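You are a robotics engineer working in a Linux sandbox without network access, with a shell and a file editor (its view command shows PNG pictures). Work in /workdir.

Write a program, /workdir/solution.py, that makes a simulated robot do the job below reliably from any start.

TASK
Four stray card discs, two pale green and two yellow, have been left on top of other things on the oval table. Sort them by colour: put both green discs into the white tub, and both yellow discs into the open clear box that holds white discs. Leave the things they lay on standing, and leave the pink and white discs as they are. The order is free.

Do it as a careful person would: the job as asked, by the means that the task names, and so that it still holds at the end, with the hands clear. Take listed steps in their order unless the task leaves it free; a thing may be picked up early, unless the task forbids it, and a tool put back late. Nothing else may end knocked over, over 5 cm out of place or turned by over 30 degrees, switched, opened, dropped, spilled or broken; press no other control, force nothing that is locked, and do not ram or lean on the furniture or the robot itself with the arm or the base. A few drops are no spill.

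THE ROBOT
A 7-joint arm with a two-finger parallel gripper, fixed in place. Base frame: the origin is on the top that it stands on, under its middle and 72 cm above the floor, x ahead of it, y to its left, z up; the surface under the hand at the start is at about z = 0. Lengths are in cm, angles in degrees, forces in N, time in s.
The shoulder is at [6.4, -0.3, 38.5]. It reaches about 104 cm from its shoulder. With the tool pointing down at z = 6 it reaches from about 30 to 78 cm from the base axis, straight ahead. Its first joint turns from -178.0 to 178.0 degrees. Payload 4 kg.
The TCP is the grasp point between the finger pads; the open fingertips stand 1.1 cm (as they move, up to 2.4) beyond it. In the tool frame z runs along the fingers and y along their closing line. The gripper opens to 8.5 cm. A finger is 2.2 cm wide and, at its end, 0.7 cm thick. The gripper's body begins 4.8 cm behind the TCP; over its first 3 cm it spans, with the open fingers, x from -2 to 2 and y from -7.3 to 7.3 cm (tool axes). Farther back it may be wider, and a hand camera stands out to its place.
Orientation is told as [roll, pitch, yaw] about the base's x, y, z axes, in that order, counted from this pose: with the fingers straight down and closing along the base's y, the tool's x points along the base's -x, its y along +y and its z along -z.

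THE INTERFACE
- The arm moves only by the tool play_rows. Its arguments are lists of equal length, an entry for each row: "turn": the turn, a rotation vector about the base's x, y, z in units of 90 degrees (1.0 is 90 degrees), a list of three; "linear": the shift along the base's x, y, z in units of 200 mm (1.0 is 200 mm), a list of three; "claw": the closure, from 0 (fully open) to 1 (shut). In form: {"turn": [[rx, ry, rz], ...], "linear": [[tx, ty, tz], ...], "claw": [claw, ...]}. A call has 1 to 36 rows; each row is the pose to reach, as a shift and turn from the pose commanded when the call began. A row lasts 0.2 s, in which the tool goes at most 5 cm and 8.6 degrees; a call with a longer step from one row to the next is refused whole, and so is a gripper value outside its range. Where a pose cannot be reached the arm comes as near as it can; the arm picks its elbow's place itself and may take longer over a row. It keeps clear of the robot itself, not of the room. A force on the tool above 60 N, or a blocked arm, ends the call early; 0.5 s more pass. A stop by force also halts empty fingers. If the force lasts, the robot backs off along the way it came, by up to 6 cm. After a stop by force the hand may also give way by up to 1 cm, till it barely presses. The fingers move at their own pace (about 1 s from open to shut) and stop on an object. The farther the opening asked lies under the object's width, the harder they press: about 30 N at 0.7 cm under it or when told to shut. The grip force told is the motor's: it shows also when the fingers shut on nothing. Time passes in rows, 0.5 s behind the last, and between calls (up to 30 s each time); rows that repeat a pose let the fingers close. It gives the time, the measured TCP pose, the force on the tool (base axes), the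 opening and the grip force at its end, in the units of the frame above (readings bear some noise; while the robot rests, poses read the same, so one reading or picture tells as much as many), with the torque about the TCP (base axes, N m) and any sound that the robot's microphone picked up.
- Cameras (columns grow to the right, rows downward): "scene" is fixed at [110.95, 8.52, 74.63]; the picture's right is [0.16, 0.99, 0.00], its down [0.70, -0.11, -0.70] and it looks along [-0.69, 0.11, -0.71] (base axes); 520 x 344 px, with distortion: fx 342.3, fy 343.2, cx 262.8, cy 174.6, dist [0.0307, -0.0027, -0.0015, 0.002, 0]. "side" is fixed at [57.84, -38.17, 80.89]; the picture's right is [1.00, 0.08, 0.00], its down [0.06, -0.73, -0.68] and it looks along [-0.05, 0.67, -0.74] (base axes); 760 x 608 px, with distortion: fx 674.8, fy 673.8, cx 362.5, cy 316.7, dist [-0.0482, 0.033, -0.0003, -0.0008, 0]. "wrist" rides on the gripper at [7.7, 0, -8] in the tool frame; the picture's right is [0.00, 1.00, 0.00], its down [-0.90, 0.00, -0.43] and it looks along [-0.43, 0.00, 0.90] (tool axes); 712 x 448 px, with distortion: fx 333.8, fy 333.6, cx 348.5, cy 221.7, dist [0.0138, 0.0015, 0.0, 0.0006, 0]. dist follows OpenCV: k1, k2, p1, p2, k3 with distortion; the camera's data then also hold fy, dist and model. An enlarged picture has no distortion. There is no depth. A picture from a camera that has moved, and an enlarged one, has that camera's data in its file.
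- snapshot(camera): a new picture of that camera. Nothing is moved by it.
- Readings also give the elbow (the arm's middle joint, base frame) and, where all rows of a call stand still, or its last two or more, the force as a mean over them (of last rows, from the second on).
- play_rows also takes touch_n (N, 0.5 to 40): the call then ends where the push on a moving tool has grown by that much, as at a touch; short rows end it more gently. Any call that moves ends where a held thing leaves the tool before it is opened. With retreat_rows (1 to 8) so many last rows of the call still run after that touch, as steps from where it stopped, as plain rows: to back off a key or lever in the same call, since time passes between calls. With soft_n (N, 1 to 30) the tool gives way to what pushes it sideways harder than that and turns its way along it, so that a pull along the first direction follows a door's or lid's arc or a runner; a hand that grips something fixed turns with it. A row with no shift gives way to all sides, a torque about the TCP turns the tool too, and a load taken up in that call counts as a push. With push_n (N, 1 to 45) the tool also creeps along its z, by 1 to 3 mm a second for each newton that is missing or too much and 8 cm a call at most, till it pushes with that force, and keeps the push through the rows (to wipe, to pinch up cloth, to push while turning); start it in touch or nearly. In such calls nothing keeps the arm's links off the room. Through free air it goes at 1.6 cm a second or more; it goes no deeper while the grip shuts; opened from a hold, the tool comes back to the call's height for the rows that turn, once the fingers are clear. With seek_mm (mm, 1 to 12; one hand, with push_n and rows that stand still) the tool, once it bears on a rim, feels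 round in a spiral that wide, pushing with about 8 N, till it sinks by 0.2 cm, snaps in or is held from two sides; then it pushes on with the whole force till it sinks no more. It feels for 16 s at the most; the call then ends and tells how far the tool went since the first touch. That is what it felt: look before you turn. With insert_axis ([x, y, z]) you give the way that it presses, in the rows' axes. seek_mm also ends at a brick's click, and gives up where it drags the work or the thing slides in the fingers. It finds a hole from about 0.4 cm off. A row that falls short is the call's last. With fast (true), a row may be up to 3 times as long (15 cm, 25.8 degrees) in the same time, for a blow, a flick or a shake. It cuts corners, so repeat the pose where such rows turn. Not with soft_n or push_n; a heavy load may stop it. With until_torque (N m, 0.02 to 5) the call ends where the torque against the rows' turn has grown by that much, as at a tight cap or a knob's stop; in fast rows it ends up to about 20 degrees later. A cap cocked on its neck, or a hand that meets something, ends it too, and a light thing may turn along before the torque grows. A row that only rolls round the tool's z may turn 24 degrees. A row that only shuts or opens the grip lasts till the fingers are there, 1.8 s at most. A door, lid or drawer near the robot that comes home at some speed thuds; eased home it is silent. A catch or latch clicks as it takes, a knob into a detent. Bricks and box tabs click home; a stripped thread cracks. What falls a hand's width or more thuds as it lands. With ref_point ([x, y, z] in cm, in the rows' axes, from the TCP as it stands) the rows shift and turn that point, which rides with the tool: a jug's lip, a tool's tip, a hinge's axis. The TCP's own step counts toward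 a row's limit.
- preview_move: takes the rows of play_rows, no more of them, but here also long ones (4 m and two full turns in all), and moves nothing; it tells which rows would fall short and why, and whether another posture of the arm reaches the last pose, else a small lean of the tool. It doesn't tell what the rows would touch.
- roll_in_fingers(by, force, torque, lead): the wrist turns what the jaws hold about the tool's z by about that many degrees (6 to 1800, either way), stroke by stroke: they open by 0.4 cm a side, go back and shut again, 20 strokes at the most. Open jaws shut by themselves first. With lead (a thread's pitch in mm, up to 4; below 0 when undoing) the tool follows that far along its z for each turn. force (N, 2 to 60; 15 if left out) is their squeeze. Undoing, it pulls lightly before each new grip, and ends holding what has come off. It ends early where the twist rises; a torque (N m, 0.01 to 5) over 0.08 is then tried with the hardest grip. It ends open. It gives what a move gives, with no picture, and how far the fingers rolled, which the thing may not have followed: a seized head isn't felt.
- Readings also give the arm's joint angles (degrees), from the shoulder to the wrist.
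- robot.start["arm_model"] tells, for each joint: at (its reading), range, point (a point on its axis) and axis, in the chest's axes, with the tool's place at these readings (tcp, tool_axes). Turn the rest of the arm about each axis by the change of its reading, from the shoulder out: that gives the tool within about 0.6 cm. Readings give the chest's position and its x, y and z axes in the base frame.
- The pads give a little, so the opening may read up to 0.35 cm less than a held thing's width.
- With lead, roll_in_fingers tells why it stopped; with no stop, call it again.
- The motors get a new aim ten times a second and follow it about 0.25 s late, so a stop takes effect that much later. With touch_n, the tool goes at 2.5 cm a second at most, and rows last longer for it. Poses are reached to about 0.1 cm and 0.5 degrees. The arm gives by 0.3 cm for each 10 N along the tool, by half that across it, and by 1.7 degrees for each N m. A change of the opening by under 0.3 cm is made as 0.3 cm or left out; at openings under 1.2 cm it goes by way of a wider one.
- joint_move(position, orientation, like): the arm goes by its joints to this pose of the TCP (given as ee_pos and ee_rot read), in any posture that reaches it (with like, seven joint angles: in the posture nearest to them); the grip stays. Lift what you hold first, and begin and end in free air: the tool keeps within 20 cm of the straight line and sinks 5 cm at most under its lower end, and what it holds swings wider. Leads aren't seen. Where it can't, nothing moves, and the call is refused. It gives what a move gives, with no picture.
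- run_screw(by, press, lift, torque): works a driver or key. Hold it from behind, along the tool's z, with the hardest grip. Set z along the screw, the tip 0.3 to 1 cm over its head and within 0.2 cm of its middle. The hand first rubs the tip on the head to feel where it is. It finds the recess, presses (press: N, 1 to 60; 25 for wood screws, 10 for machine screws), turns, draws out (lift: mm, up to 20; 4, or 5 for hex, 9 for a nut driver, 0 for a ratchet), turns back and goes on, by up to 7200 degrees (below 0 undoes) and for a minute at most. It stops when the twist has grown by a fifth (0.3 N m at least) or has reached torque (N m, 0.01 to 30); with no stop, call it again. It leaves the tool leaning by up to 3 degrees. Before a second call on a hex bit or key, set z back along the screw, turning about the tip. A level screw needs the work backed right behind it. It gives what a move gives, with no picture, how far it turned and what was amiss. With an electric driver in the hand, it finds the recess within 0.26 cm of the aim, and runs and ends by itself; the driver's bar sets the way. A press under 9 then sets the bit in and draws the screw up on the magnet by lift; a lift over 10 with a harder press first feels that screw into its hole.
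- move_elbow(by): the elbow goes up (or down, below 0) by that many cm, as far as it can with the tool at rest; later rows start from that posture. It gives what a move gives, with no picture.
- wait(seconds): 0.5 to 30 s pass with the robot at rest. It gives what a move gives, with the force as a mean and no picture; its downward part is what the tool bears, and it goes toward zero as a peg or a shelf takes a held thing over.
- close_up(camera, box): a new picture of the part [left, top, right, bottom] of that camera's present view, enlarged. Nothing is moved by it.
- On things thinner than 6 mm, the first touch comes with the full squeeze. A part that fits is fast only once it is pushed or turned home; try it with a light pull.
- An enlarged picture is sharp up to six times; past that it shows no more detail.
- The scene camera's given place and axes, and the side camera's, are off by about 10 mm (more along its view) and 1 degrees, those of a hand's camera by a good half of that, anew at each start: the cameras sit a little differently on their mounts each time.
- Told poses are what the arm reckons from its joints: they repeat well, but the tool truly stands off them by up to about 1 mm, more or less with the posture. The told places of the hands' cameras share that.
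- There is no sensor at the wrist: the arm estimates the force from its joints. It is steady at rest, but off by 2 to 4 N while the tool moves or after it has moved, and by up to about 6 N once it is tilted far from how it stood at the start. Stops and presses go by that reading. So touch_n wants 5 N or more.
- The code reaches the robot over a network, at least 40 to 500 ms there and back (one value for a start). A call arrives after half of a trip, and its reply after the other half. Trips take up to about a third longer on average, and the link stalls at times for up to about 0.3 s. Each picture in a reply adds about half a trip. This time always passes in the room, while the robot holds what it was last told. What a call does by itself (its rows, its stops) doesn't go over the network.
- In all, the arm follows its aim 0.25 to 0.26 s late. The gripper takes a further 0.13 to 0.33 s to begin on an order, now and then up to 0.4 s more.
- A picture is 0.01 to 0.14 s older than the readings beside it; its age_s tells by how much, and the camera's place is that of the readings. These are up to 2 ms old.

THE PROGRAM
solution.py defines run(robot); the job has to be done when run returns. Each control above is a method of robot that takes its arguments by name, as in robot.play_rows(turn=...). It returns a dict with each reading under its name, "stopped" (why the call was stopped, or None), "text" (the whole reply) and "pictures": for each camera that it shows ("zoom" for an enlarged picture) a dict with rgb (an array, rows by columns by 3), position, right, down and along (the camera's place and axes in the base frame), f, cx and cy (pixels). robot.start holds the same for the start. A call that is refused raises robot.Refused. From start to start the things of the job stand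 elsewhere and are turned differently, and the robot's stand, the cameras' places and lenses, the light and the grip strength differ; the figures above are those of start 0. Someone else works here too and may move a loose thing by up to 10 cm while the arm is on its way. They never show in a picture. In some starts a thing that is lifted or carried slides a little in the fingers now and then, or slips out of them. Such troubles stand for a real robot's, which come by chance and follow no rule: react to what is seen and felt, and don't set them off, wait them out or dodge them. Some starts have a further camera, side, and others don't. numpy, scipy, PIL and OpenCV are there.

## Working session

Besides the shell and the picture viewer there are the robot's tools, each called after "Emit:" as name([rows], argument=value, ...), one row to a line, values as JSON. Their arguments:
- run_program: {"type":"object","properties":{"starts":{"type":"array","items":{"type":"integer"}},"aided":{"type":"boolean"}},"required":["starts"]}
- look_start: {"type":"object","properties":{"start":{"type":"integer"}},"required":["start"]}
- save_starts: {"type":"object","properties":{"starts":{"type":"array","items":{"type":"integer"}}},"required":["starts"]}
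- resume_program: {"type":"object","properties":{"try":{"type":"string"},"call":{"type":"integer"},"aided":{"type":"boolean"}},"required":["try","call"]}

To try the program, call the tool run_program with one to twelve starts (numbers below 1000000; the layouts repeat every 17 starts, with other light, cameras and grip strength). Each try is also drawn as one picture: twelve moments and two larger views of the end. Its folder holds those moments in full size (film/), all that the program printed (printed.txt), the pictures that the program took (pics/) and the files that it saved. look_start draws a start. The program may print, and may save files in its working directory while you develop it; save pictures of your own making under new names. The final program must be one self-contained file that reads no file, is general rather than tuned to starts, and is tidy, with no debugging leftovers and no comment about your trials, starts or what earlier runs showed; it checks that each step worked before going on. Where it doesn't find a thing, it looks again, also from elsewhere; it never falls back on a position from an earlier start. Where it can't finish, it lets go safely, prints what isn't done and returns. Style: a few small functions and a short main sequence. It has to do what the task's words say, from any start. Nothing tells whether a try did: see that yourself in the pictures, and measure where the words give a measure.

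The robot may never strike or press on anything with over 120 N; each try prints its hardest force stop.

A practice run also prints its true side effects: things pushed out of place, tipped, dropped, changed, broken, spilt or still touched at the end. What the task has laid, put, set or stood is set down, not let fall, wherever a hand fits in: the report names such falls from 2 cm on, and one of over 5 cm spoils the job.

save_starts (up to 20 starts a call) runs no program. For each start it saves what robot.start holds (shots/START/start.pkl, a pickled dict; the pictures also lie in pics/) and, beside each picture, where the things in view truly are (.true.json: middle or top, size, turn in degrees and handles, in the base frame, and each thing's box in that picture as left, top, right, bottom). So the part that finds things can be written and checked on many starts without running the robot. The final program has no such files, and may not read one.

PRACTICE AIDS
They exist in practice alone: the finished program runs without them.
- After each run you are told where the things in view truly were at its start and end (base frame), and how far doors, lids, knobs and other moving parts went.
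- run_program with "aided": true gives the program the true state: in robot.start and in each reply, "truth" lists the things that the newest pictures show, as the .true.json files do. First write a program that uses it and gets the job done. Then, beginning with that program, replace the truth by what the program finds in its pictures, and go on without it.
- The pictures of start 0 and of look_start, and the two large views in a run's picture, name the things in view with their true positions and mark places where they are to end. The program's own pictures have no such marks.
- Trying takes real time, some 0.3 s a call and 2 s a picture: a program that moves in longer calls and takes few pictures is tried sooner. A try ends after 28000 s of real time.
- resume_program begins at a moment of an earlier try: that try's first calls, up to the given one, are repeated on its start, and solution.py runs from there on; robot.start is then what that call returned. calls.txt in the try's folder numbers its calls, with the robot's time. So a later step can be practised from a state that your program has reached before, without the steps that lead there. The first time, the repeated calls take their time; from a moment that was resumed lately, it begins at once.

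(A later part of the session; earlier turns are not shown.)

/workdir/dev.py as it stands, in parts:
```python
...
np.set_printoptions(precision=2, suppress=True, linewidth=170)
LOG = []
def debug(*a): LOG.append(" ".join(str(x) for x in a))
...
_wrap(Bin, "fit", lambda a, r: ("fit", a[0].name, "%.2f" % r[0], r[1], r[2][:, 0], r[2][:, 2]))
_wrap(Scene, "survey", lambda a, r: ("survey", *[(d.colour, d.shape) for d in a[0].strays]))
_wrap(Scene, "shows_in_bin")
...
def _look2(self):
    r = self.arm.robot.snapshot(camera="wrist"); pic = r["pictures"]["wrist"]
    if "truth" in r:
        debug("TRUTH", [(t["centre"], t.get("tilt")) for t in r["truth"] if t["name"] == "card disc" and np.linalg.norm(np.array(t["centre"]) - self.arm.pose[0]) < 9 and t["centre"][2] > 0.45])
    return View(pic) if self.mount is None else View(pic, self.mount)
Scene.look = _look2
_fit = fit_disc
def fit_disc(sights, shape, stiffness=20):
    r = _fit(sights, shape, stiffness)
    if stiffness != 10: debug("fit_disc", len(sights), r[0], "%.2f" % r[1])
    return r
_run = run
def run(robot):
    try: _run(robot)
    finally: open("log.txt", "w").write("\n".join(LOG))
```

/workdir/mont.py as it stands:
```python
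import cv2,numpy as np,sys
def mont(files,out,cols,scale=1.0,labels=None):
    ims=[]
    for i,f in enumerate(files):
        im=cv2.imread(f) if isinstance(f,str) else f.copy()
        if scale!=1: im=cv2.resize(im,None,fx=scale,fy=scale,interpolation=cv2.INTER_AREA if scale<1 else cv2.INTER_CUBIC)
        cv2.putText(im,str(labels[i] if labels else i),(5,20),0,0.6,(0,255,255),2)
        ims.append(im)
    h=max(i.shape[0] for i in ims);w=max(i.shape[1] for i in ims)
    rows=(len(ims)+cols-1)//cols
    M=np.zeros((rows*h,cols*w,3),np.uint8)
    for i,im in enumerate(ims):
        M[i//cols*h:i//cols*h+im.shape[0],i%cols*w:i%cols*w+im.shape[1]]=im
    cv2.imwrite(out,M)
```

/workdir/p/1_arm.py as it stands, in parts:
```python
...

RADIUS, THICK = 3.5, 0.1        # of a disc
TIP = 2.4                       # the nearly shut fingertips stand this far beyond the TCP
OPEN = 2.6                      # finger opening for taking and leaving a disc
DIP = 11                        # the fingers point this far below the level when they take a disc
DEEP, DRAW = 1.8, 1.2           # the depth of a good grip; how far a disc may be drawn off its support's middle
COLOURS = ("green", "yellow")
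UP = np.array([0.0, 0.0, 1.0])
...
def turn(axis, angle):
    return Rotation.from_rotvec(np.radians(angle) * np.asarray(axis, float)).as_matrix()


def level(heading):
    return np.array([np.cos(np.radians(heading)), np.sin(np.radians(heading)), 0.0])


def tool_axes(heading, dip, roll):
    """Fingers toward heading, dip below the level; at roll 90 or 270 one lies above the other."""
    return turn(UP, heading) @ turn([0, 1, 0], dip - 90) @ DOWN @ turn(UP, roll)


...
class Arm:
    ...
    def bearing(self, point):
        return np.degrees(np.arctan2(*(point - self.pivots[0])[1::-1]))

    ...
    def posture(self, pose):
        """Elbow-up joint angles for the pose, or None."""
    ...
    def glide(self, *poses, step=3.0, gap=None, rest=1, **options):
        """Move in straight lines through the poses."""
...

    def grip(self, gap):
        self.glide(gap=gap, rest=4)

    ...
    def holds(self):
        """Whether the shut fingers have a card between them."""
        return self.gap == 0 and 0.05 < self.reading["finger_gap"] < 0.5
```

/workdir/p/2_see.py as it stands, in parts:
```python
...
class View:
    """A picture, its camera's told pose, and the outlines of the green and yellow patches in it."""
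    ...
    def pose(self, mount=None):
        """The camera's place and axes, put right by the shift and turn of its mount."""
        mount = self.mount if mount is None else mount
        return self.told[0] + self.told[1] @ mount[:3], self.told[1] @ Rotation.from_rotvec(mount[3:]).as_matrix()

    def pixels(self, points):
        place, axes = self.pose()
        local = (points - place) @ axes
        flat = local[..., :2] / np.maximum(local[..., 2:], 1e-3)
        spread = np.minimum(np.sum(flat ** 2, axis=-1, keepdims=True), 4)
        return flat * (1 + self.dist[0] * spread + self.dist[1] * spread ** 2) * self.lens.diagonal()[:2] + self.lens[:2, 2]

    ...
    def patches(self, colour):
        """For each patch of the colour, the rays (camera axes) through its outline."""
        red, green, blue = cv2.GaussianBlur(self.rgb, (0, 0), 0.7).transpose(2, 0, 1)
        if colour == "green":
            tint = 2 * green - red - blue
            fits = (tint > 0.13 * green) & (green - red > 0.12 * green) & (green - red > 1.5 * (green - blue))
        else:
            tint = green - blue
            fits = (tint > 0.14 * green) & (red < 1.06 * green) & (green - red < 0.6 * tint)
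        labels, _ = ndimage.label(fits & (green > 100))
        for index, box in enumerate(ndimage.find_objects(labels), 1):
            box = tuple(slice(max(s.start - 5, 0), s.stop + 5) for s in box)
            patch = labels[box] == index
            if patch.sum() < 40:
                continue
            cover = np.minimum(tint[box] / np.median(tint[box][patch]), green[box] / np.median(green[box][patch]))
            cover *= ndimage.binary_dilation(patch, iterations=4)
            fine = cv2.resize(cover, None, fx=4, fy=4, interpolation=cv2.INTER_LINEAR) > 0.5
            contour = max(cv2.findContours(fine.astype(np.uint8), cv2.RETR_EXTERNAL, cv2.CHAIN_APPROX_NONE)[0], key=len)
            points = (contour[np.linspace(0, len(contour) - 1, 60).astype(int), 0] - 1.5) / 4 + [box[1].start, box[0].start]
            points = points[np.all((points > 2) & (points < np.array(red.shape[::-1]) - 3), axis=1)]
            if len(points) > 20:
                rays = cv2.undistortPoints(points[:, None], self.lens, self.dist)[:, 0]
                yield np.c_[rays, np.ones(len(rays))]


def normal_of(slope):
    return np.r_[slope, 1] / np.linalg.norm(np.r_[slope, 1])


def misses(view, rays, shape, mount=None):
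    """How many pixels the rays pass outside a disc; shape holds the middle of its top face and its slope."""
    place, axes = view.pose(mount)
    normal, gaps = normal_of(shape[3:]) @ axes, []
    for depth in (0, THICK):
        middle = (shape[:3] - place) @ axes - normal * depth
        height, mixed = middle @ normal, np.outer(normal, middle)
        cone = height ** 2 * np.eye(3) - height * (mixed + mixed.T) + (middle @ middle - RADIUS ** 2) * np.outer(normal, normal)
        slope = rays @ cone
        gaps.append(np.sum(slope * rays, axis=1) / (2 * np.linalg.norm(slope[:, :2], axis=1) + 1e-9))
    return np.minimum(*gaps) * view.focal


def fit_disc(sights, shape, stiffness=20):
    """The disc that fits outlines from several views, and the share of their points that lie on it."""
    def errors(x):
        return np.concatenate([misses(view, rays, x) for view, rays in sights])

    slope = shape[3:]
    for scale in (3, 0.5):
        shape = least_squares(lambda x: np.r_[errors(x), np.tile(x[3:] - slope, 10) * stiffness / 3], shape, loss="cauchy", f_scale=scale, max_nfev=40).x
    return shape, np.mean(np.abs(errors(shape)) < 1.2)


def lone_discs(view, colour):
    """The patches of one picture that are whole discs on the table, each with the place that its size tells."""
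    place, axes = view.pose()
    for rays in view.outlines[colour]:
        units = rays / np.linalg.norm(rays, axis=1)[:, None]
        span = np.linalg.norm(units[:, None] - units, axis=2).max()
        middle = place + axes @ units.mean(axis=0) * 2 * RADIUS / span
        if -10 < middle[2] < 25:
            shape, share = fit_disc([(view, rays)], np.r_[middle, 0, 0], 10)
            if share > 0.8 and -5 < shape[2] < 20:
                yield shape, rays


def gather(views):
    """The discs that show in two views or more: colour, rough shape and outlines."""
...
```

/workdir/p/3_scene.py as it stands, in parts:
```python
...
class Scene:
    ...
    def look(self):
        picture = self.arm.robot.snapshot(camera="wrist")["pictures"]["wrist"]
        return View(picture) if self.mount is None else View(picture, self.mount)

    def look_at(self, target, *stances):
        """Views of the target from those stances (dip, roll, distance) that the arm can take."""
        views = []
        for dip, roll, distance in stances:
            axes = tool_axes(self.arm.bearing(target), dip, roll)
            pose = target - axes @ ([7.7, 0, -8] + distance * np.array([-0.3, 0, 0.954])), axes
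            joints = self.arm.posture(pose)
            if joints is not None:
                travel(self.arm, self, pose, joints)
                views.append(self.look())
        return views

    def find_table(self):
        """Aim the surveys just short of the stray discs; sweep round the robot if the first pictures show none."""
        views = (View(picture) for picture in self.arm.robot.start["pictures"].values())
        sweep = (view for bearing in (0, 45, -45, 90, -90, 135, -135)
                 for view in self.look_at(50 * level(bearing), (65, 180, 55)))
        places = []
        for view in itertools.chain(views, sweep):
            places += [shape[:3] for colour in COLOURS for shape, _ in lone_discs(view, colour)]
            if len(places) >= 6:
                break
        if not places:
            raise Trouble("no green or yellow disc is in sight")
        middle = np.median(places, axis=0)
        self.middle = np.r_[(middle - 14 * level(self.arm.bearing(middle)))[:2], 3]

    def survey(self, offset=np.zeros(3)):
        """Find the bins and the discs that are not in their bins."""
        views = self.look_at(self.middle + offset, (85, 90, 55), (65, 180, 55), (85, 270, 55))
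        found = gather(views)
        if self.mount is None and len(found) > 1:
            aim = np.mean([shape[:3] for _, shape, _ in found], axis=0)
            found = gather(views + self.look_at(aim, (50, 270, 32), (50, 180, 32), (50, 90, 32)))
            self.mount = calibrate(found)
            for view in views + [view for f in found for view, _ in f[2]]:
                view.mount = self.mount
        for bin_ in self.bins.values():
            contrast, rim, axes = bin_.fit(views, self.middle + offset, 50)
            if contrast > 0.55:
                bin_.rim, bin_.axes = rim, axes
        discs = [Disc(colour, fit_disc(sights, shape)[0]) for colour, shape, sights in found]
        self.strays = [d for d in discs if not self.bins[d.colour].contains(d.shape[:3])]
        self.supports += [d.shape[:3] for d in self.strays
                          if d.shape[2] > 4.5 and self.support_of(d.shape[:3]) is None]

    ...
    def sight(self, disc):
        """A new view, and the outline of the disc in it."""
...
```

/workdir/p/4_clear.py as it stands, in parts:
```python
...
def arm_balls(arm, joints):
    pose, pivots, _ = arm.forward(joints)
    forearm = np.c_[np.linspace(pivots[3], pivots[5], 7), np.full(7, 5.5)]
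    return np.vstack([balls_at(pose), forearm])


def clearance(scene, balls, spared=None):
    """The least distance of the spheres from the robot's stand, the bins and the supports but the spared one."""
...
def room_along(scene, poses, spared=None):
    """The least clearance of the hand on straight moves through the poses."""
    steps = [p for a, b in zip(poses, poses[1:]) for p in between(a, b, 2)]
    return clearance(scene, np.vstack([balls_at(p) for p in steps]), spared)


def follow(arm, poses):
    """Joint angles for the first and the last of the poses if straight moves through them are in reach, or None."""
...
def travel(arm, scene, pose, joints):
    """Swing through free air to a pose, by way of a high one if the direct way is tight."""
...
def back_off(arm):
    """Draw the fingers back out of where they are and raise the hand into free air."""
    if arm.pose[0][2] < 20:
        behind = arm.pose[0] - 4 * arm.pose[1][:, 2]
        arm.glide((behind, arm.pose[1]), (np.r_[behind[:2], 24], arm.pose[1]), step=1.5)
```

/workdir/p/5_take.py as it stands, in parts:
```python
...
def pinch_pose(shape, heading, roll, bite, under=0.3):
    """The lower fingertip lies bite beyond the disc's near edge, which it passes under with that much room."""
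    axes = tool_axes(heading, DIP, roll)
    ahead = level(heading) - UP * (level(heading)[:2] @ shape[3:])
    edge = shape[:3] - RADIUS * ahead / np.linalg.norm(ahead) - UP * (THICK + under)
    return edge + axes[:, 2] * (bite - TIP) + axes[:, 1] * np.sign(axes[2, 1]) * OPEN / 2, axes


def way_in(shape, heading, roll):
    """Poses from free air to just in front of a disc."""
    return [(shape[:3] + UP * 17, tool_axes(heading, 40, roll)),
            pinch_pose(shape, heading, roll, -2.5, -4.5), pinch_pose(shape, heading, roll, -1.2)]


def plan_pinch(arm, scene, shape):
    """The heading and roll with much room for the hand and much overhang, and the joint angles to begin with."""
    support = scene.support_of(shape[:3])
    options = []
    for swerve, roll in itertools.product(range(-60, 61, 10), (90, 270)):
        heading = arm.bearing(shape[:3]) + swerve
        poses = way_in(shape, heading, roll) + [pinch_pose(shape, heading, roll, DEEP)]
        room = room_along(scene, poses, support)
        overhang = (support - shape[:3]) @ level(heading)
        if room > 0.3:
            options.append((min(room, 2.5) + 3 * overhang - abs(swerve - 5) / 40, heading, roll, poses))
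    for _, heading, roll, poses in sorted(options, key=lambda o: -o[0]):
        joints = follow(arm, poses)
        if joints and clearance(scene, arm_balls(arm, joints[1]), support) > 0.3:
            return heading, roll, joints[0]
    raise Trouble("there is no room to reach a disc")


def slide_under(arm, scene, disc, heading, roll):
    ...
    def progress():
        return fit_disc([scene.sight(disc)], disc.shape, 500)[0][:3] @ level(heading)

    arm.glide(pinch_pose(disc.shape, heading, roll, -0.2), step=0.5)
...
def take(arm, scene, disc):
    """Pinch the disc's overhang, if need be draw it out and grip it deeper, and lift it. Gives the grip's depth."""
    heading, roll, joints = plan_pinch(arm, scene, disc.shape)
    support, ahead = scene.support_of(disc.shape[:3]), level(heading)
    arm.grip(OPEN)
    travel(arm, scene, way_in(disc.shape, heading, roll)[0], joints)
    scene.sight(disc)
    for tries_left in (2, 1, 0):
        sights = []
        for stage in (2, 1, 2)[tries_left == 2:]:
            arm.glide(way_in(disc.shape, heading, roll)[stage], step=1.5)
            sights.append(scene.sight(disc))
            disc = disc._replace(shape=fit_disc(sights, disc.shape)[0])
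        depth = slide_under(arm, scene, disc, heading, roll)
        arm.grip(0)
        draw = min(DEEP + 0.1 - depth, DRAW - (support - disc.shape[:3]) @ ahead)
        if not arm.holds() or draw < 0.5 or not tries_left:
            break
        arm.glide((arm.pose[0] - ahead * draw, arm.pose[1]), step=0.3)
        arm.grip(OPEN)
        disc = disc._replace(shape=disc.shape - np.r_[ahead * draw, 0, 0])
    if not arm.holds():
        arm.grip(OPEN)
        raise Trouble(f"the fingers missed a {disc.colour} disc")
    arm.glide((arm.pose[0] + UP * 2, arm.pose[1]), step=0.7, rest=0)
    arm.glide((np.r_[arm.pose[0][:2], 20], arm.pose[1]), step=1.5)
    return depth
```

```bash
cd /workdir && grep -v "^  t" runs/011_start4/log.txt | cut -c1-150 | head -120
```

```text
TRUTH []
TRUTH []
TRUTH []
TRUTH []
TRUTH []
TRUTH []
calibrate [-0.5   0.17  0.54 -0.01  0.01 -0.01]
fit white tub 0.71 [26.28 44.39 11.69] [0.54 0.84 0.  ] [ 0. -0.  1.]
fit clear box 0.77 [53.44 -1.03  6.44] [-0.77  0.64 -0.01] [0.06 0.09 0.99]
fit_disc 5 [49.82 47.73  9.9  -0.    0.  ] 0.95
fit_disc 6 [52.7  35.71  6.84 -0.01  0.  ] 1.00
fit_disc 6 [61.22 27.93  7.15 -0.01  0.  ] 1.00
fit_disc 5 [72.25 22.66  6.39  0.    0.  ] 1.00
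survey ('green', array([49.82, 47.73,  9.9 , -0.  ,  0.  ])) ('green', array([52.7 , 35.71,  6.84, -0.01,  0.  ])) ('yellow', array([61.22, 27.93,  7.
plan_pinch (78.88 270 [  -7.35   59.    -14.61   65.73  133.87  -55.48 -163.41])
TRUTH []
TRUTH []
fit_disc 1 [72.14 22.83  6.26 -0.    0.01] 1.00
TRUTH [([72.1, 22.7, 6.3], 0)]
fit_disc 2 [72.19 22.6   6.4  -0.    0.02] 0.94
TRUTH [([72.1, 22.7, 6.3], 0)]
fit_disc 1 [72.14 22.78  6.36 -0.    0.02] 0.98
TRUTH [([72.1, 22.7, 6.3], 0)]
fit_disc 1 [72.13 22.77  6.38 -0.    0.02] 1.00
TRUTH [([72.1, 22.7, 6.3], 0)]
fit_disc 1 [72.1  22.83  6.35 -0.    0.02] 1.00
TRUTH [([72.2, 22.8, 6.3], 0)]
fit_disc 1 [72.16 22.99  6.35 -0.    0.02] 0.98
slide_under 0.84
TRUTH [([72.0, 21.9, 6.3], 0)]
fit_disc 1 [71.99 22.14  6.36 -0.    0.01] 0.98
TRUTH []
fit_disc 2 [72.09 21.82  6.43  0.    0.02] 0.91
TRUTH [([72.0, 21.9, 6.3], 0)]
fit_disc 3 [72.07 21.89  6.39 -0.    0.02] 0.94
TRUTH [([72.0, 21.9, 6.3], 0)]
fit_disc 1 [72.   22.02  6.34 -0.    0.01] 1.00
TRUTH [([72.0, 21.9, 6.3], 0)]
fit_disc 1 [72.02 22.04  6.36 -0.    0.01] 1.00
TRUTH [([72.0, 21.9, 6.3], 0)]
fit_disc 1 [72.   22.05  6.35 -0.    0.01] 0.95
TRUTH [([72.0, 21.9, 6.3], 0)]
fit_disc 1 [71.99 22.05  6.36 -0.    0.01] 0.93
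TRUTH [([72.0, 21.9, 6.3], 0)]
fit_disc 1 [71.99 22.05  6.36 -0.    0.01] 0.93
TRUTH [([72.0, 21.9, 6.3], 0)]
fit_disc 1 [72.01 22.06  6.36 -0.    0.01] 0.88
TRUTH [([72.0, 21.9, 6.3], 0)]
fit_disc 1 [71.98 22.09  6.34 -0.    0.01] 0.90
slide_under 1.73
take 1.73
plan_laying ((([51.34  0.99 25.  ] ) ([51.34  0.99  9.14] ) ([55.12 -0.73  5.7 ] ) ([55.12 -0.73 24.  ] )) [  -4.67   37.69   -3.65   84.68   -3.37   
TRUTH [([50.5, 1.4, 20.9], 103)]
fit clear box 0.80 [53.46 -1.01  6.29] [-0.78  0.63 -0.03] [0.08 0.15 0.98]
TRUTH []
shows_in_bin True
TRUTH []
TRUTH []
TRUTH []
fit white tub 0.55 [26.27 44.44 11.68] [ 0.53  0.85 -0.02] [0.02 0.01 1.  ]
fit clear box 0.59 [53.45 -0.92  6.57] [-0.78  0.63 -0.01] [0.05 0.08 1.  ]
fit_disc 2 [49.84 47.74  9.91 -0.01 -0.01] 0.93
fit_disc 3 [52.73 35.71  6.91 -0.04 -0.01] 0.94
fit_disc 3 [61.21 27.92  7.14 -0.03 -0.01] 1.00
fit_disc 2 [52.41  0.16  0.99  0.01  0.09] 1.00
survey ('green', array([49.84, 47.74,  9.91, -0.01, -0.01])) ('green', array([52.73, 35.71,  6.91, -0.04, -0.01])) ('yellow', array([61.21, 27.92,  7.
plan_pinch (36.83 90 [  9.63  37.78 -15.22 117.26  13.87 -22.69  93.94])
TRUTH []
TRUTH []
fit_disc 1 [61.32 27.97  7.21  0.01  0.01] 1.00
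TRUTH [([61.2, 28.0, 7.1], 0)]
fit_disc 2 [61.2  27.96  7.27  0.01  0.01] 0.99
TRUTH [([61.2, 28.0, 7.1], 0)]
fit_disc 1 [61.31 27.98  7.26  0.01  0.01] 1.00
TRUTH [([61.2, 28.0, 7.1], 0)]
fit_disc 1 [61.41 28.02  7.24  0.01  0.01] 1.00
slide_under 0.45
TRUTH [([60.3, 27.3, 7.1], 10)]
fit_disc 1 [60.58 27.37  7.23 -0.13 -0.09] 0.92
TRUTH []
fit_disc 2 [60.3  27.28  7.27 -0.12 -0.09] 0.93
TRUTH [([60.3, 27.3, 7.1], 10)]
fit_disc 3 [60.3  27.28  7.27 -0.13 -0.09] 0.93
TRUTH [([60.3, 27.3, 7.1], 10)]
fit_disc 1 [60.43 27.31  7.28 -0.13 -0.09] 0.97
TRUTH [([60.3, 27.3, 7.1], 10)]
fit_disc 1 [60.41 27.3   7.27 -0.13 -0.09] 0.90
TRUTH [([60.3, 27.3, 7.1], 10)]
fit_disc 1 [60.45 27.3   7.26 -0.13 -0.09] 0.93
TRUTH [([60.3, 27.3, 7.1], 10)]
fit_disc 1 [60.44 27.3   7.27 -0.13 -0.09] 0.85
TRUTH [([60.3, 27.3, 7.1], 10)]
fit_disc 1 [60.49 27.38  7.25 -0.13 -0.09] 0.82
slide_under 1.20
take 1.20
plan_laying ((([51.51  1.05 25.  ] ) ([51.51  1.05  9.76] ) ([55.18 -0.59  5.8 ] ) ([55.18 -0.59 24.  ] )) [  -4.51   37.9    -3.6    84.27   -3.34   
TRUTH [([50.5, 1.4, 20.7], 76)]
fit clear box 0.86 [53.36 -1.13  5.91] [-0.77  0.63 -0.01] [0.02 0.05 1.  ]
TRUTH []
shows_in_bin True
TRUTH []
TRUTH []
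TRUTH []
fit white tub 0.55 [26.28 44.45 11.7 ] [ 0.53  0.85 -0.02] [0.03 0.01 1.  ]
fit clear box 0.60 [53.44 -1.05  6.28] [-0.77  0.63 -0.03] [0.04 0.09 0.99]
fit_disc 2 [49.83 47.72  9.91 -0.01 -0.  ] 0.98
fit_disc 3 [52.73 35.72  6.82 -0.03  0.01] 0.92
fit_disc 2 [52.31  0.2   1.09 -0.02  0.07] 1.00
survey ('green', array([49.83, 47.72,  9.91, -0.01, -0.  ])) ('green', array([52.73, 35.72,  6.82, -0.03,  0.01]))
plan_pinch (57.39 90 [  3.84  40.4  -29.44 119.41  27.77 -20.23  97.65])
TRUTH []
TRUTH []
fit_disc 1 [52.86 35.82  6.78 -0.    0.01] 0.95
TRUTH [([52.7, 35.7, 6.7], 0)]
fit_disc 2 [52.62 35.67  6.91  0.01  0.02] 0.94
TRUTH [([52.7, 35.7, 6.7], 0)]
fit_disc 1 [52.79 35.8   6.88  0.    0.02] 0.98
TRUTH [([52.7, 35.7, 6.7], 0)]
fit_disc 1 [52.85 35.83  6.87  0.01  0.02] 1.00
TRUTH [([52.7, 35.8, 6.7], 0)]
```

```bash
cd /workdir && grep -v "^  t" runs/011_start4/log.txt | tail -n +121 | grep -v "TRUTH \[\]" | cut -c1-110 | paste - - | cut -c1-170 | head -40; grep "pinch plan" runs/008_start4/log.txt | cut -c1-130
```

```text
fit_disc 1 [52.91 35.95  6.85  0.01  0.01] 1.00	slide_under 0.61
TRUTH [([52.1, 35.0, 6.7], 0)]	fit_disc 1 [52.27 35.09  6.91 -0.    0.  ] 1.00
fit_disc 2 [52.07 34.93  6.94  0.01  0.01] 0.92	TRUTH [([52.1, 35.0, 6.7], 0)]
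fit_disc 3 [52.11 34.95  6.92  0.01  0.01] 0.93	TRUTH [([52.1, 35.0, 6.7], 0)]
fit_disc 1 [52.33 35.08  6.87  0.    0.01] 1.00	TRUTH [([52.1, 35.0, 6.7], 0)]
fit_disc 1 [52.26 35.06  6.89  0.    0.01] 0.95	TRUTH [([52.1, 35.0, 6.7], 0)]
fit_disc 1 [52.28 35.09  6.87  0.    0.01] 0.97	TRUTH [([52.1, 35.0, 6.7], 0)]
fit_disc 1 [52.27 35.07  6.9   0.    0.01] 0.85	TRUTH [([52.1, 35.0, 6.7], 0)]
fit_disc 1 [52.34 35.11  6.89  0.01  0.01] 0.87	TRUTH [([52.1, 35.0, 6.7], 0)]
fit_disc 1 [52.41 35.17  6.85  0.01  0.01] 0.82	slide_under 1.42
take 1.42	plan_laying ((([28.44 47.34 25.  ] ) ([28.44 47.34  8.8 ] ) ([24.85 45.41  5.06] ) ([24.85 45.41 24.  ] )) [75
TRUTH [([29.4, 47.9, 20.7], 76)]	fit white tub 0.72 [26.21 44.82 11.55] [ 0.54  0.84 -0.06] [-0.06  0.11  0.99]
shows_in_bin True	fit white tub 0.57 [26.34 44.49 11.68] [ 0.54  0.84 -0.01] [0.01 0.   1.  ]
fit clear box 0.51 [59.81 33.78  6.26] [-0.69  0.71  0.08] [-0.08 -0.19  0.98]	fit_disc 2 [49.83 47.74  9.93  0.   -0.  ] 1.00
fit_disc 2 [52.3   0.26  1.24 -0.01  0.07] 1.00	survey ('green', array([49.83, 47.74,  9.93,  0.  , -0.  ]))
plan_pinch (57.45 270 [ 29.24  36.69 -17.73 110.62  14.37 -14.62 -87.02])	fit_disc 1 [49.91 47.85  9.85  0.    0.01] 1.00
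TRUTH [([49.8, 47.7, 9.8], 0)]	fit_disc 2 [49.89 47.72  9.93  0.    0.01] 0.97
TRUTH [([49.8, 47.7, 9.8], 0)]	fit_disc 1 [49.87 47.81  9.9   0.    0.01] 1.00
TRUTH [([49.8, 47.7, 9.8], 0)]	fit_disc 1 [49.88 47.94  9.89  0.    0.01] 0.98
slide_under 0.44	TRUTH [([50.1, 48.3, 9.8], 0)]
fit_disc 1 [50.17 48.47  9.89  0.    0.01] 1.00	fit_disc 2 [50.16 48.22  9.94  0.    0.01] 0.97
TRUTH [([50.1, 48.3, 9.8], 0)]	fit_disc 3 [50.16 48.23  9.94  0.    0.01] 0.97
TRUTH [([50.1, 48.3, 9.8], 0)]	fit_disc 1 [50.15 48.33  9.9   0.    0.01] 1.00
TRUTH [([50.1, 48.3, 9.8], 0)]	fit_disc 1 [50.19 48.47  9.87  0.    0.01] 0.97
slide_under 0.41	TRUTH [([49.3, 47.0, 9.8], 0)]
fit_disc 1 [49.38 47.2   9.9   0.    0.01] 1.00	fit_disc 2 [49.35 46.99  9.94  0.01  0.01] 1.00
TRUTH [([49.3, 47.0, 9.8], 0)]	fit_disc 3 [49.35 47.01  9.93  0.    0.01] 1.00
TRUTH [([49.3, 47.0, 9.8], 0)]	fit_disc 1 [49.33 47.11  9.88  0.    0.01] 1.00
TRUTH [([49.3, 47.0, 9.8], 0)]	fit_disc 1 [49.37 47.26  9.87  0.    0.01] 0.97
slide_under 0.41	take 0.41
plan_laying ((([28.52 47.33 25.  ] ) ([28.52 47.33  9.86] ) ([25.12 45.56  5.14] ) ([25.12 45.56 24.  ] )) [75	TRUTH [([29.7, 47.8, 19.8], 104)]
fit white tub 0.83 [26.37 44.56 11.68] [ 0.54  0.84 -0.01] [-0.    0.02  1.  ]	shows_in_bin True
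fit white tub 0.55 [26.3  44.45 11.72] [ 0.53  0.85 -0.02] [0.02 0.01 1.  ]	fit clear box 0.52 [59.87 33.8   6.08] [-0.7   0.71  0.08] [-0.1  -0.21  0.97]
fit_disc 2 [52.3   0.23  1.16 -0.01  0.07] 1.00	survey
pinch plan 28.95158762294891 90 1.6803200961390852 [  3.19  44.8  -16.17 101.61  13.86 -13.74  94.25] [  0.21  83.   -10.25 109.03
pinch plan 36.89425560324855 90 5.539656121382702 [  9.7   37.78 -15.23 117.21  13.87 -22.63  93.93] [  6.62  85.34  -7.44 121.99 
pinch plan 57.394389091086225 90 6.211551056898179 [  3.89  40.45 -29.36 119.48  27.74 -20.37  97.72] [ -3.22  87.4  -15.64 120.5 
pinch plan 57.43920171104118 270 2.952330746867084 [ 29.26  36.72 -17.68 110.74  14.36 -14.79 -86.99] [ 27.32  79.84  -9.33 120.94
```

```bash
cd /workdir && cat > tl.py <<'E'
import glob, json, cv2, time, sys, pickle
for _f in sorted(glob.glob('/workdir/p/[1-8]*.py')): exec(open(_f).read())
from mont import mont
np.set_printoptions(precision=2, suppress=True, linewidth=170)
def load(f):
    d=json.load(open(f[:-4]+'.json')); d['rgb']=cv2.imread(f)[...,::-1]; return d
def drawn(f,box=None,z=2,mount=np.zeros(6)):
    v=View(load(f),mount); im=cv2.imread(f); x0,y0,x1,y1=box or (0,0,im.shape[1],im.shape[0])
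    im=cv2.resize(im[y0:y1,x0:x1],None,fx=z,fy=z,interpolation=cv2.INTER_CUBIC)
    for c,o in v.outlines.items():
        for r in o:
            for p in v.pixels(v.pose()[0]+r@v.pose()[1].T): cv2.circle(im,(int((p[0]-x0+.5)*z),int((p[1]-y0+.5)*z)),1,(0,0,255) if c=='green' else (255,0,0),-1)
    return im
def wrist(run): return sorted(glob.glob(f'/workdir/runs/{run}/pics/*wrist.png'))
SH={0:(0,0),1:(-7.05,0),2:(-3.5,-3.55)}
LAY={s:0 for s in (0,3,6,9)}|{s:1 for s in (1,4,7,10,12,14)}|{s:2 for s in (2,5,8,11,13,15,16)}
def true_discs(s): return np.array([[56.9,47.8,9.86],[59.7,35.7,6.76],[68.2,28,7.16],[79.2,22.7,6.36]])+[*SH[LAY[s]],0]
E
python3 - <<'E'
from tl import *
fs=wrist('011_start4'); print(len(fs))
a=[drawn(f,(270,130,400,390),3) for f in fs[-7:-5]]+[drawn(f,(270,130,400,390),3) for f in fs[-17:-15]]
top=np.hstack(a); b=np.hstack([cv2.resize(cv2.imread(f),(520,327)) for f in fs[-3:]])
cv2.imwrite('m1.png',np.vstack([top,b]))
E
```

```text
87
```

View /workdir/m1.png

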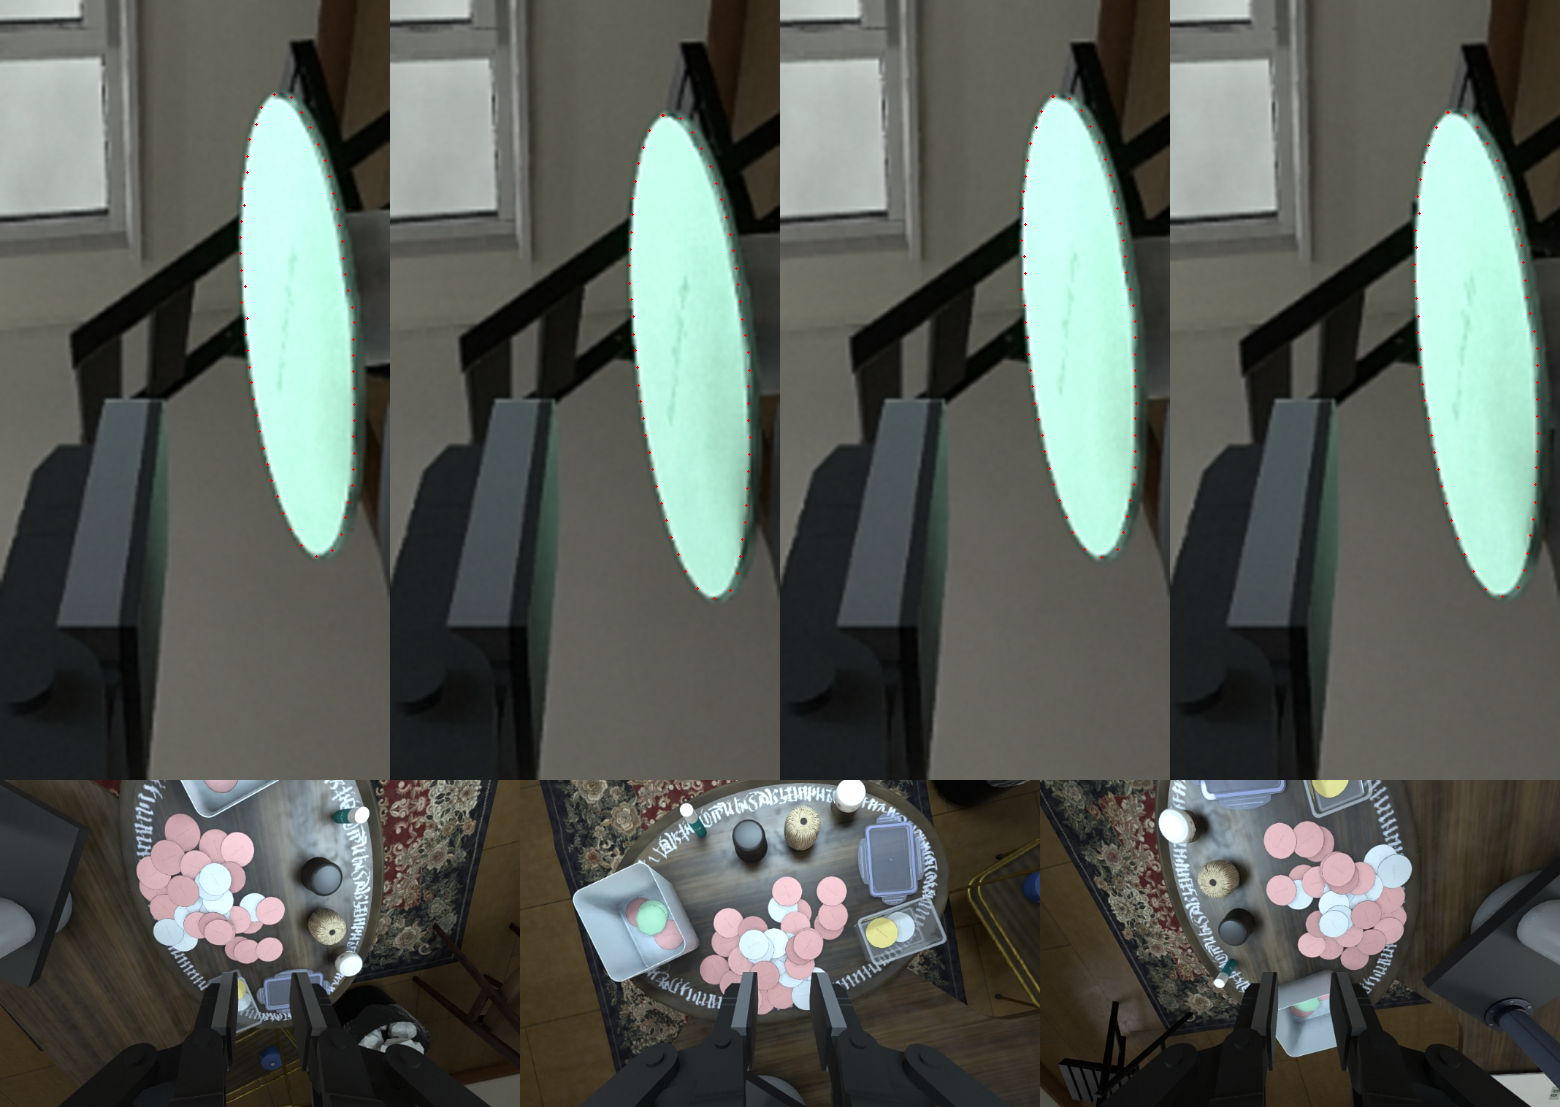

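```bash
cd /workdir && cat >> tl.py <<'E'
class FakeRobot:
    def __init__(s,n): s.start=pickle.load(open(f'/workdir/shots/{n}/start.pkl','rb'))
def true_scene(n):
    arm=Arm(FakeRobot(n)); sc=Scene(arm); sh=np.array([*SH[LAY[n]],0])
    sc.supports=list(true_discs(n))
    b=sc.bins['green']; b.rim,b.axes=np.array([33.3,44.6,11.6])+sh,turn(UP,57)
    b=sc.bins['yellow']; b.rim,b.axes=np.array([60.45,-1.1,6.4])+sh,turn([-.84,.54,0],5.5)@turn(UP,-39)
    return arm,sc
E
python3 - <<'E'
from tl import *
arm,sc=true_scene(4); shape=np.r_[sc.supports[3],0,0]; sup=sc.supports[3]
for sw in range(-40,61,10):
    o=[]
    for roll in (90,270):
        h=arm.bearing(shape[:3])+sw; poses=way_in(shape,h,roll)+[pinch_pose(shape,h,roll,DEEP)]
        j=follow(arm,poses); o+=['%.1f'%room_along(sc,poses,sup), j and '%.1f'%clearance(sc,arm_balls(arm,j[1]),sup), j and j[1].round(),'|']
    print(sw,*o)
E
```

```text
-40 -2.4 -2.4 [ 81. 102.  62.  86.  48.  20. -63.] | -2.4 -2.4 [ 53.  83.  11.  84. 103.  65. 100.] |
-30 -2.4 -2.4 [ 87. 117.  76.  96.  -1.  -4. -27.] | -2.4 -2.4 [  87.  115.   74.   96.  -36.   -5. -170.] |
-20 -1.9 -1.9 [ 56.  86.  26. 103. -45. -64.  66.] | -1.9 -1.9 [  55.   85.   25.  103.  -45.  -65. -113.] |
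-10 -0.3 -0.3 [ 38.  83.  12. 107. -24. -83.  75.] | -0.3 -0.3 [  37.   83.   11.  107.  -24.  -83. -105.] |
0 0.2 0.2 [ 19.  82.   0. 109.   0. -90.  90.] | 0.6 0.6 [ 19.  82.   0. 109.   0. -90. -90.] |
10 1.2 1.2 [  1.  83. -11. 107.  24. -83. 104.] | 0.4 2.0 [  1.  83. -11. 107.  24. -83. -76.] |
20 0.9 0.9 [-17.  86. -24. 101.  46. -65. 112.] | 0.3 0.9 [-18.  87. -26. 101.  46. -64. -67.] |
30 0.8 None None | 0.6 None None |
40 0.4 0.8 [-34.  95. -44.  83. 103. -36.  81.] | 0.8 0.8 [ -34.   95.  -44.   83.  103.  -36. -100.] |
50 0.3 1.2 [-27.  91. -34.  70. 115. -51.  61.] | 1.1 1.2 [ -27.   92.  -34.   70.  115.  -51. -119.] |
60 0.7 2.8 [-22.  93. -29.  53. 125. -66.  48.] | 3.0 3.1 [ -22.   93.  -29.   53.  125.  -66. -132.] |
```

```bash
cd /workdir && python3 - <<'E'
import re
def sub(f,a,b):
    s=open(f).read(); assert s.count(a)==1,(f,a,s.count(a)); open(f,'w').write(s.replace(a,b))
def cut(f,a,b,new):
    s=open(f).read(); i=s.index(a); j=s.index(b,i); open(f,'w').write(s[:i]+new+s[j:])
open('ed.py','w').write('''def sub(f,a,b):
    f='/workdir/p/'+f; s=open(f).read(); assert s.count(a)==1,(f,a,s.count(a)); open(f,'w').write(s.replace(a,b))
def cut(f,a,b,new):
    f='/workdir/p/'+f; s=open(f).read(); i=s.index(a); j=s.index(b,i) if b else len(s); open(f,'w').write(s[:i]+new+s[j:])
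''')
from ed import *
cut('2_see.py','def misses','def fit_disc','''def misses(view, rays, shape, mount=None):
    """How many pixels the rays pass outside a disc; shape holds the middle of its top face and its slope."""
    place, axes = view.pose(mount)
    middle, normal = (shape[:3] - place) @ axes, normal_of(shape[3:]) @ axes
    height, mixed = middle @ normal, np.outer(normal, middle)
    cone = height ** 2 * np.eye(3) - height * (mixed + mixed.T)
    slope = rays @ (cone + (middle @ middle - RADIUS ** 2) * np.outer(normal, normal))
    return view.focal * np.sum(slope * rays, axis=1) / (2 * np.linalg.norm(slope[:, :2], axis=1) + 1e-9)


''')
cut('2_see.py','def fit_disc','def lone_discs','''def fit_disc(sights, shape):
    """The disc that fits outlines from one or more views, and the share of their points that lie on it."""
    def errors(x):
        return np.concatenate([misses(view, rays, x) for view, rays in sights])

    for scale in (3, 0.5):
        shape = least_squares(lambda x: np.r_[errors(x), 10 * x[3:]], shape, loss="cauchy", f_scale=scale,
                              max_nfev=40).x
    return shape, np.mean(np.abs(errors(shape)) < 1.2)


''')
sub('2_see.py',"np.r_[middle, 0, 0], 10)","np.r_[middle, 0, 0])")
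sub('2_see.py',"green[box] / np.median(green[box][patch]))","green[box] / np.median(green[box][patch]) - 0.15)")
sub('1_arm.py',"RADIUS, THICK = 3.5, 0.1  ","RADIUS, THICK = 3.5, 0.14 ")
sub('1_arm.py',"DEEP, DRAW = 1.8, 1.2 ","DEEP, DRAW = 1.8, 0.9 ")
sub('5_take.py','''        return fit_disc([scene.sight(disc)], disc.shape, 500)[0][:3] @ level(heading)
''','''        view, rays = scene.sight(disc)
        return least_squares(lambda x: misses(view, rays, disc.shape + np.r_[x * level(heading), 0, 0]), [0.0],
                             loss="soft_l1").x[0]
''')
sub('5_take.py','min(room, 2.5) + 3 * overhang - abs(swerve - 5) / 40','min(room, 1.5) + 2 * overhang - abs(swerve - 5) / 30')
sub('5_take.py','''        arm.glide((arm.pose[0] - ahead * draw, arm.pose[1]), step=0.3)
''','''        arm.shift(UP * 0.7, UP * 0.7 - ahead * draw, UP * 0.35 - ahead * draw, step=0.3)
''')
sub('5_take.py','''    arm.glide((arm.pose[0] + UP * 2, arm.pose[1]), step=0.7, rest=0)
    arm.glide((np.r_[arm.pose[0][:2], 20], arm.pose[1]), step=1.5)
''','''    arm.shift(UP * 0.7, UP * 1.4, UP * (18 - arm.pose[0][2]), step=1.5)
''')
sub('5_take.py',"(2, 1, 2)[tries_left == 2:]:","(1, 2):")
sub('5_take.py',"        arm.grip(OPEN)\n        disc = disc","        arm.grip(OPEN)\n        arm.shift(-UP * 0.4, -UP * 0.4 - 2 * arm.pose[1][:, 2], step=0.5)\n        disc = disc")
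sub('1_arm.py','''    def grip(self, gap):''','''    def shift(self, *offsets, **options):
        """Move through places that lie so far from the present one."""
        self.glide(*((self.pose[0] + offset, self.pose[1]) for offset in offsets), **options)

    def grip(self, gap):''')
sub('4_clear.py','''        behind = arm.pose[0] - 4 * arm.pose[1][:, 2]
        arm.glide((behind, arm.pose[1]), (np.r_[behind[:2], 24], arm.pose[1]), step=1.5)
''','''        back = -4 * arm.pose[1][:, 2]
        arm.shift(back, back + UP * (20 - arm.pose[0][2]), step=1.5)
''')
cut('3_scene.py','    def look_at','    def find_table','''    def look_at(self, target, dip=65, roll=180, distance=55):
        """A list with the view of the target from that stance; it is empty if the arm can't get there."""
        axes = tool_axes(self.arm.bearing(target), dip, roll)
        pose = target - axes @ ([7.7, 0, -8] + distance * np.array([-0.3, 0, 0.954])), axes
        joints = self.arm.posture(pose)
        if joints is None:
            return []
        travel(self.arm, self, pose, joints)
        return [self.look()]

''')
sub('3_scene.py',"self.look_at(50 * level(bearing), (65, 180, 55))","self.look_at(50 * level(bearing))")
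sub('3_scene.py',"middle - 14 *","middle - 11 *")
cut('3_scene.py','        views = self.look_at(self.middle + offset','            self.mount = calibrate','''        if not self.arm.holds():
            self.arm.grip(8.5)
        aside = level(self.arm.bearing(self.middle) + 90)
        views = [view for shift, dip in ((-13, 65), (0, 52), (13, 65))
                 for view in self.look_at(self.middle + offset + shift * aside, dip)]
        found = gather(views)
        if self.mount is None and len(found) > 1:
            aim = np.mean([shape[:3] for _, shape, _ in found], axis=0)
            stances = (85, 270, 42), (45, 270, 34), (45, 90, 34), (85, 90, 42)
            found = gather(views + [view for stance in stances for view in self.look_at(aim, *stance)])
''')
sub('3_scene.py',"if contrast > 0.55:","if contrast > 0.6:")
s=open('dev.py').read()
s=s[:s.index('_fit = fit_disc')]+'''_fit = fit_disc
def fit_disc(sights, shape):
    r = _fit(sights, shape)
    if __import__("sys")._getframe(1).f_code.co_name == "take": debug("fit_disc", len(sights), r[0], "%.2f" % r[1])
    return r
_ls = least_squares
def least_squares(f, x, **k):
    r = _ls(f, x, **k)
    if len(x) == 1: debug("  prog %.2f" % r.x[0])
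    return r
'''+s[s.index('_run = run'):]
s=s.replace('''        debug("TRUTH", [''','''        L = ([''').replace('''t["centre"][2] > 0.45])''','''t["centre"][2] > 0.45])
        if L and L != LAST[0]: debug("TRUTH", L); LAST[0] = L''').replace("LOG = []","LOG = []; LAST = [0]").replace("*[(d.colour, d.shape) for d in a[0].strays]","*[d.shape[:3] for d in a[0].strays]")
open('dev.py','w').write(s)
E
cat > show.sh <<'E'
grep -v "^  t" /workdir/runs/$1/log.txt | cut -c1-${2:-100} | awk '/^  prog/{printf " %s",$2;next}{printf "\n%s",$0}'; echo
E
sh build.sh
```

```text
712 solution.py
```

Emit:
run_program(starts=[4,8,12], aided=true)

```text
start 4: the program ran to its end; ended at 396 s after 190 calls; force stops 0; side effects: card disc was let fall 4 cm into its place; card disc was let fall 3 cm into its place; card disc was let fall 3 cm into its place; card disc was let fall 3 cm into its place; picture: runs/012_start4/film.png
truly, at the start (base frame, cm): card disc middle [72.1, 22.7, 6.3], turned -45.0 degrees; purple-seal clip box middle [53.2, -1.3, 3.4], turned -39.0 degrees; card disc middle [61.2, 28.0, 7.1], turned -45.0 degrees; card disc middle [52.7, 35.7, 6.7], turned -45.0 degrees; storage tub middle [26.2, 44.6, 5.8], turned -32.0 degrees; card disc middle [49.8, 47.7, 9.8], turned -45.0 degrees; card disc middle [25.8, 41.4, 0.4], turned 134.0 degrees; card disc middle [26.6, 49.5, 0.4], turned 140.0 degrees
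truly, at the end (base frame, cm): card disc middle [52.2, 0.3, 1.1], turned 81.0 degrees; purple-seal clip box middle [53.2, -1.3, 3.4], turned -39.0 degrees; card disc middle [52.1, 0.4, 1.2], turned 80.0 degrees; card disc middle [27.3, 44.5, 0.5], turned -70.0 degrees; storage tub middle [26.2, 44.6, 5.8], turned -32.0 degrees; card disc middle [27.5, 46.5, 0.7], turned 129.0 degrees
truly, parts that move: dial turns from 0 (shut) to 355 (open) degrees: 0 at the start, 0 to 0.4 on the way, 0.4 at the end; purple lid two-dot clip turns from 90 (shut) to 0 (open) degrees: -5 at the start, -5 to -5 on the way, -5 at the end; purple lid one-dot clip turns from 90 (shut) to 0 (open) degrees: -4 at the start, -4 to -4 on the way, -4 at the end; purple lid four-dot clip turns from 90 (shut) to 0 (open) degrees: 6 at the start, 6 to 6 on the way, 6 at the end; purple lid three-dot clip turns from 90 (shut) to 0 (open) degrees: 12 at the start, 12 to 12 on the way, 12 at the end
{'green': 2, 'yellow': 2} []

start 8: the program ran to its end; ended at 356 s after 185 calls; force stops 0; side effects: green disc was dropped, not set down; card disc was let fall 3 cm into its place; card disc was let fall 3 cm into its place; card disc was let fall 13 cm into its place; card disc was let fall 3 cm into its place; picture: runs/012_start8/film.png
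truly, at the start (base frame, cm): card disc middle [75.7, 19.1, 6.3], turned -45.0 degrees; purple-seal clip box middle [56.7, -4.9, 3.4], turned -39.0 degrees; card disc middle [64.7, 24.4, 7.1], turned -45.0 degrees; card disc middle [56.2, 32.2, 6.7], turned -45.0 degrees; storage tub middle [29.8, 41.1, 5.8], turned -32.0 degrees; card disc middle [53.4, 44.2, 9.8], turned -45.0 degrees; glue stick cap middle [53.4, 44.2, 8.3], turned -45.0 degrees; card disc middle [29.3, 37.8, 0.4], turned 134.0 degrees; card disc middle [34.8, 25.8, 0.1], turned -43.0 degrees; card disc middle [38.9, 27.7, 0.2], turned -109.0 degrees; card disc middle [27.9, 24.7, 0.1], turned -118.0 degrees; card disc middle [33.3, 20.2, 0.3], turned 13.0 degrees; card disc middle [37.8, 20.1, 0.6], turned -29.0 degrees; card disc middle [30.2, 46.0, 0.4], turned 140.0 degrees; card disc middle [40.3, 21.9, 0.2], turned 115.0 degrees; card disc middle [27.5, 18.9, 0.3], turned 55.0 degrees
truly, at the end (base frame, cm): card disc middle [55.3, -3.0, 1.1], turned 86.0 degrees; purple-seal clip box middle [56.7, -4.9, 3.4], turned -39.0 degrees; card disc middle [56.1, -3.5, 1.3], turned 80.0 degrees; card disc middle [51.0, 25.5, 0.3], turned -31.0 degrees; storage tub middle [29.8, 41.1, 5.8], turned -32.0 degrees; card disc middle [31.3, 43.6, 0.5], turned 122.0 degrees; glue stick cap middle [53.4, 44.2, 8.3], turned -45.0 degrees
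truly, parts that move: dial turns from 0 (shut) to 355 (open) degrees: 0 at the start, 0 to 0.5 on the way, 0.5 at the end; purple lid two-dot clip turns from 90 (shut) to 0 (open) degrees: -5 at the start, -5 to -5 on the way, -5 at the end; purple lid one-dot clip turns from 90 (shut) to 0 (open) degrees: -4 at the start, -4 to -4 on the way, -4 at the end; purple lid four-dot clip turns from 90 (shut) to 0 (open) degrees: 6 at the start, 6 to 6 on the way, 6 at the end; purple lid three-dot clip turns from 90 (shut) to 0 (open) degrees: 12 at the start, 12 to 12 on the way, 12 at the end
Trouble: the arm stopped short (stopped in row 9: the held thing left the tool; the commanded pose is now the measured one)
{'green': 1, 'yellow': 2} [Disc(colour='green', shape=array([50.99, 25.65,  0.4 ,  0.03,  0.17]))]

start 12: the program ran to its end; ended at 370 s after 211 calls; force stops 0; side effects: none; picture: runs/012_start12/film.png
truly, at the start (base frame, cm): card disc middle [72.1, 22.6, 6.3], turned -45.0 degrees; purple-seal clip box middle [53.2, -1.3, 3.4], turned -39.0 degrees; card disc middle [61.2, 27.9, 7.1], turned -45.0 degrees; card disc middle [52.7, 35.7, 6.7], turned -45.0 degrees; storage tub middle [26.3, 44.6, 5.8], turned -32.0 degrees; card disc middle [49.9, 47.7, 9.8], turned -45.0 degrees; glue stick cap middle [49.9, 47.7, 8.3], turned -45.0 degrees; card disc middle [35.4, 31.3, 0.2], turned -109.0 degrees; card disc middle [31.3, 29.4, 0.1], turned -43.0 degrees; card disc middle [25.8, 41.4, 0.4], turned 134.0 degrees; card disc middle [24.4, 28.2, 0.1], turned -118.0 degrees; card disc middle [34.2, 23.6, 0.6], turned -29.0 degrees; card disc middle [29.8, 23.8, 0.3], turned 13.0 degrees; card disc middle [36.8, 25.5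, 0.2], turned 115.0 degrees; card disc middle [33.9, 22.0, 0.5], turned 176.0 degrees; card disc middle [24.0, 22.5, 0.3], turned 55.0 degrees
truly, at the end (base frame, cm): card disc middle [51.7, 0.7, 1.0], turned 77.0 degrees; purple-seal clip box middle [53.2, -1.3, 3.4], turned -39.0 degrees; card disc middle [51.7, 0.7, 1.2], turned 78.0 degrees; card disc middle [27.7, 46.6, 0.5], turned -72.0 degrees; storage tub middle [26.3, 44.6, 5.8], turned -32.0 degrees; card disc middle [27.4, 46.9, 0.7], turned 125.0 degrees
truly, parts that move: dial turns from 0 (shut) to 355 (open) degrees: 0 at the start, 0 to 0.1 on the way, 0.1 at the end; purple lid two-dot clip turns from 90 (shut) to 0 (open) degrees: -5 at the start, -5 to -5 on the way, -5 at the end; purple lid one-dot clip turns from 90 (shut) to 0 (open) degrees: -4 at the start, -4 to -4 on the way, -4 at the end; purple lid four-dot clip turns from 90 (shut) to 0 (open) degrees: 6 at the start, 6 to 6 on the way, 6 at the end; purple lid three-dot clip turns from 90 (shut) to 0 (open) degrees: 12 at the start, 12 to 12 on the way, 12 at the end
{'green': 2, 'yellow': 2} []
```

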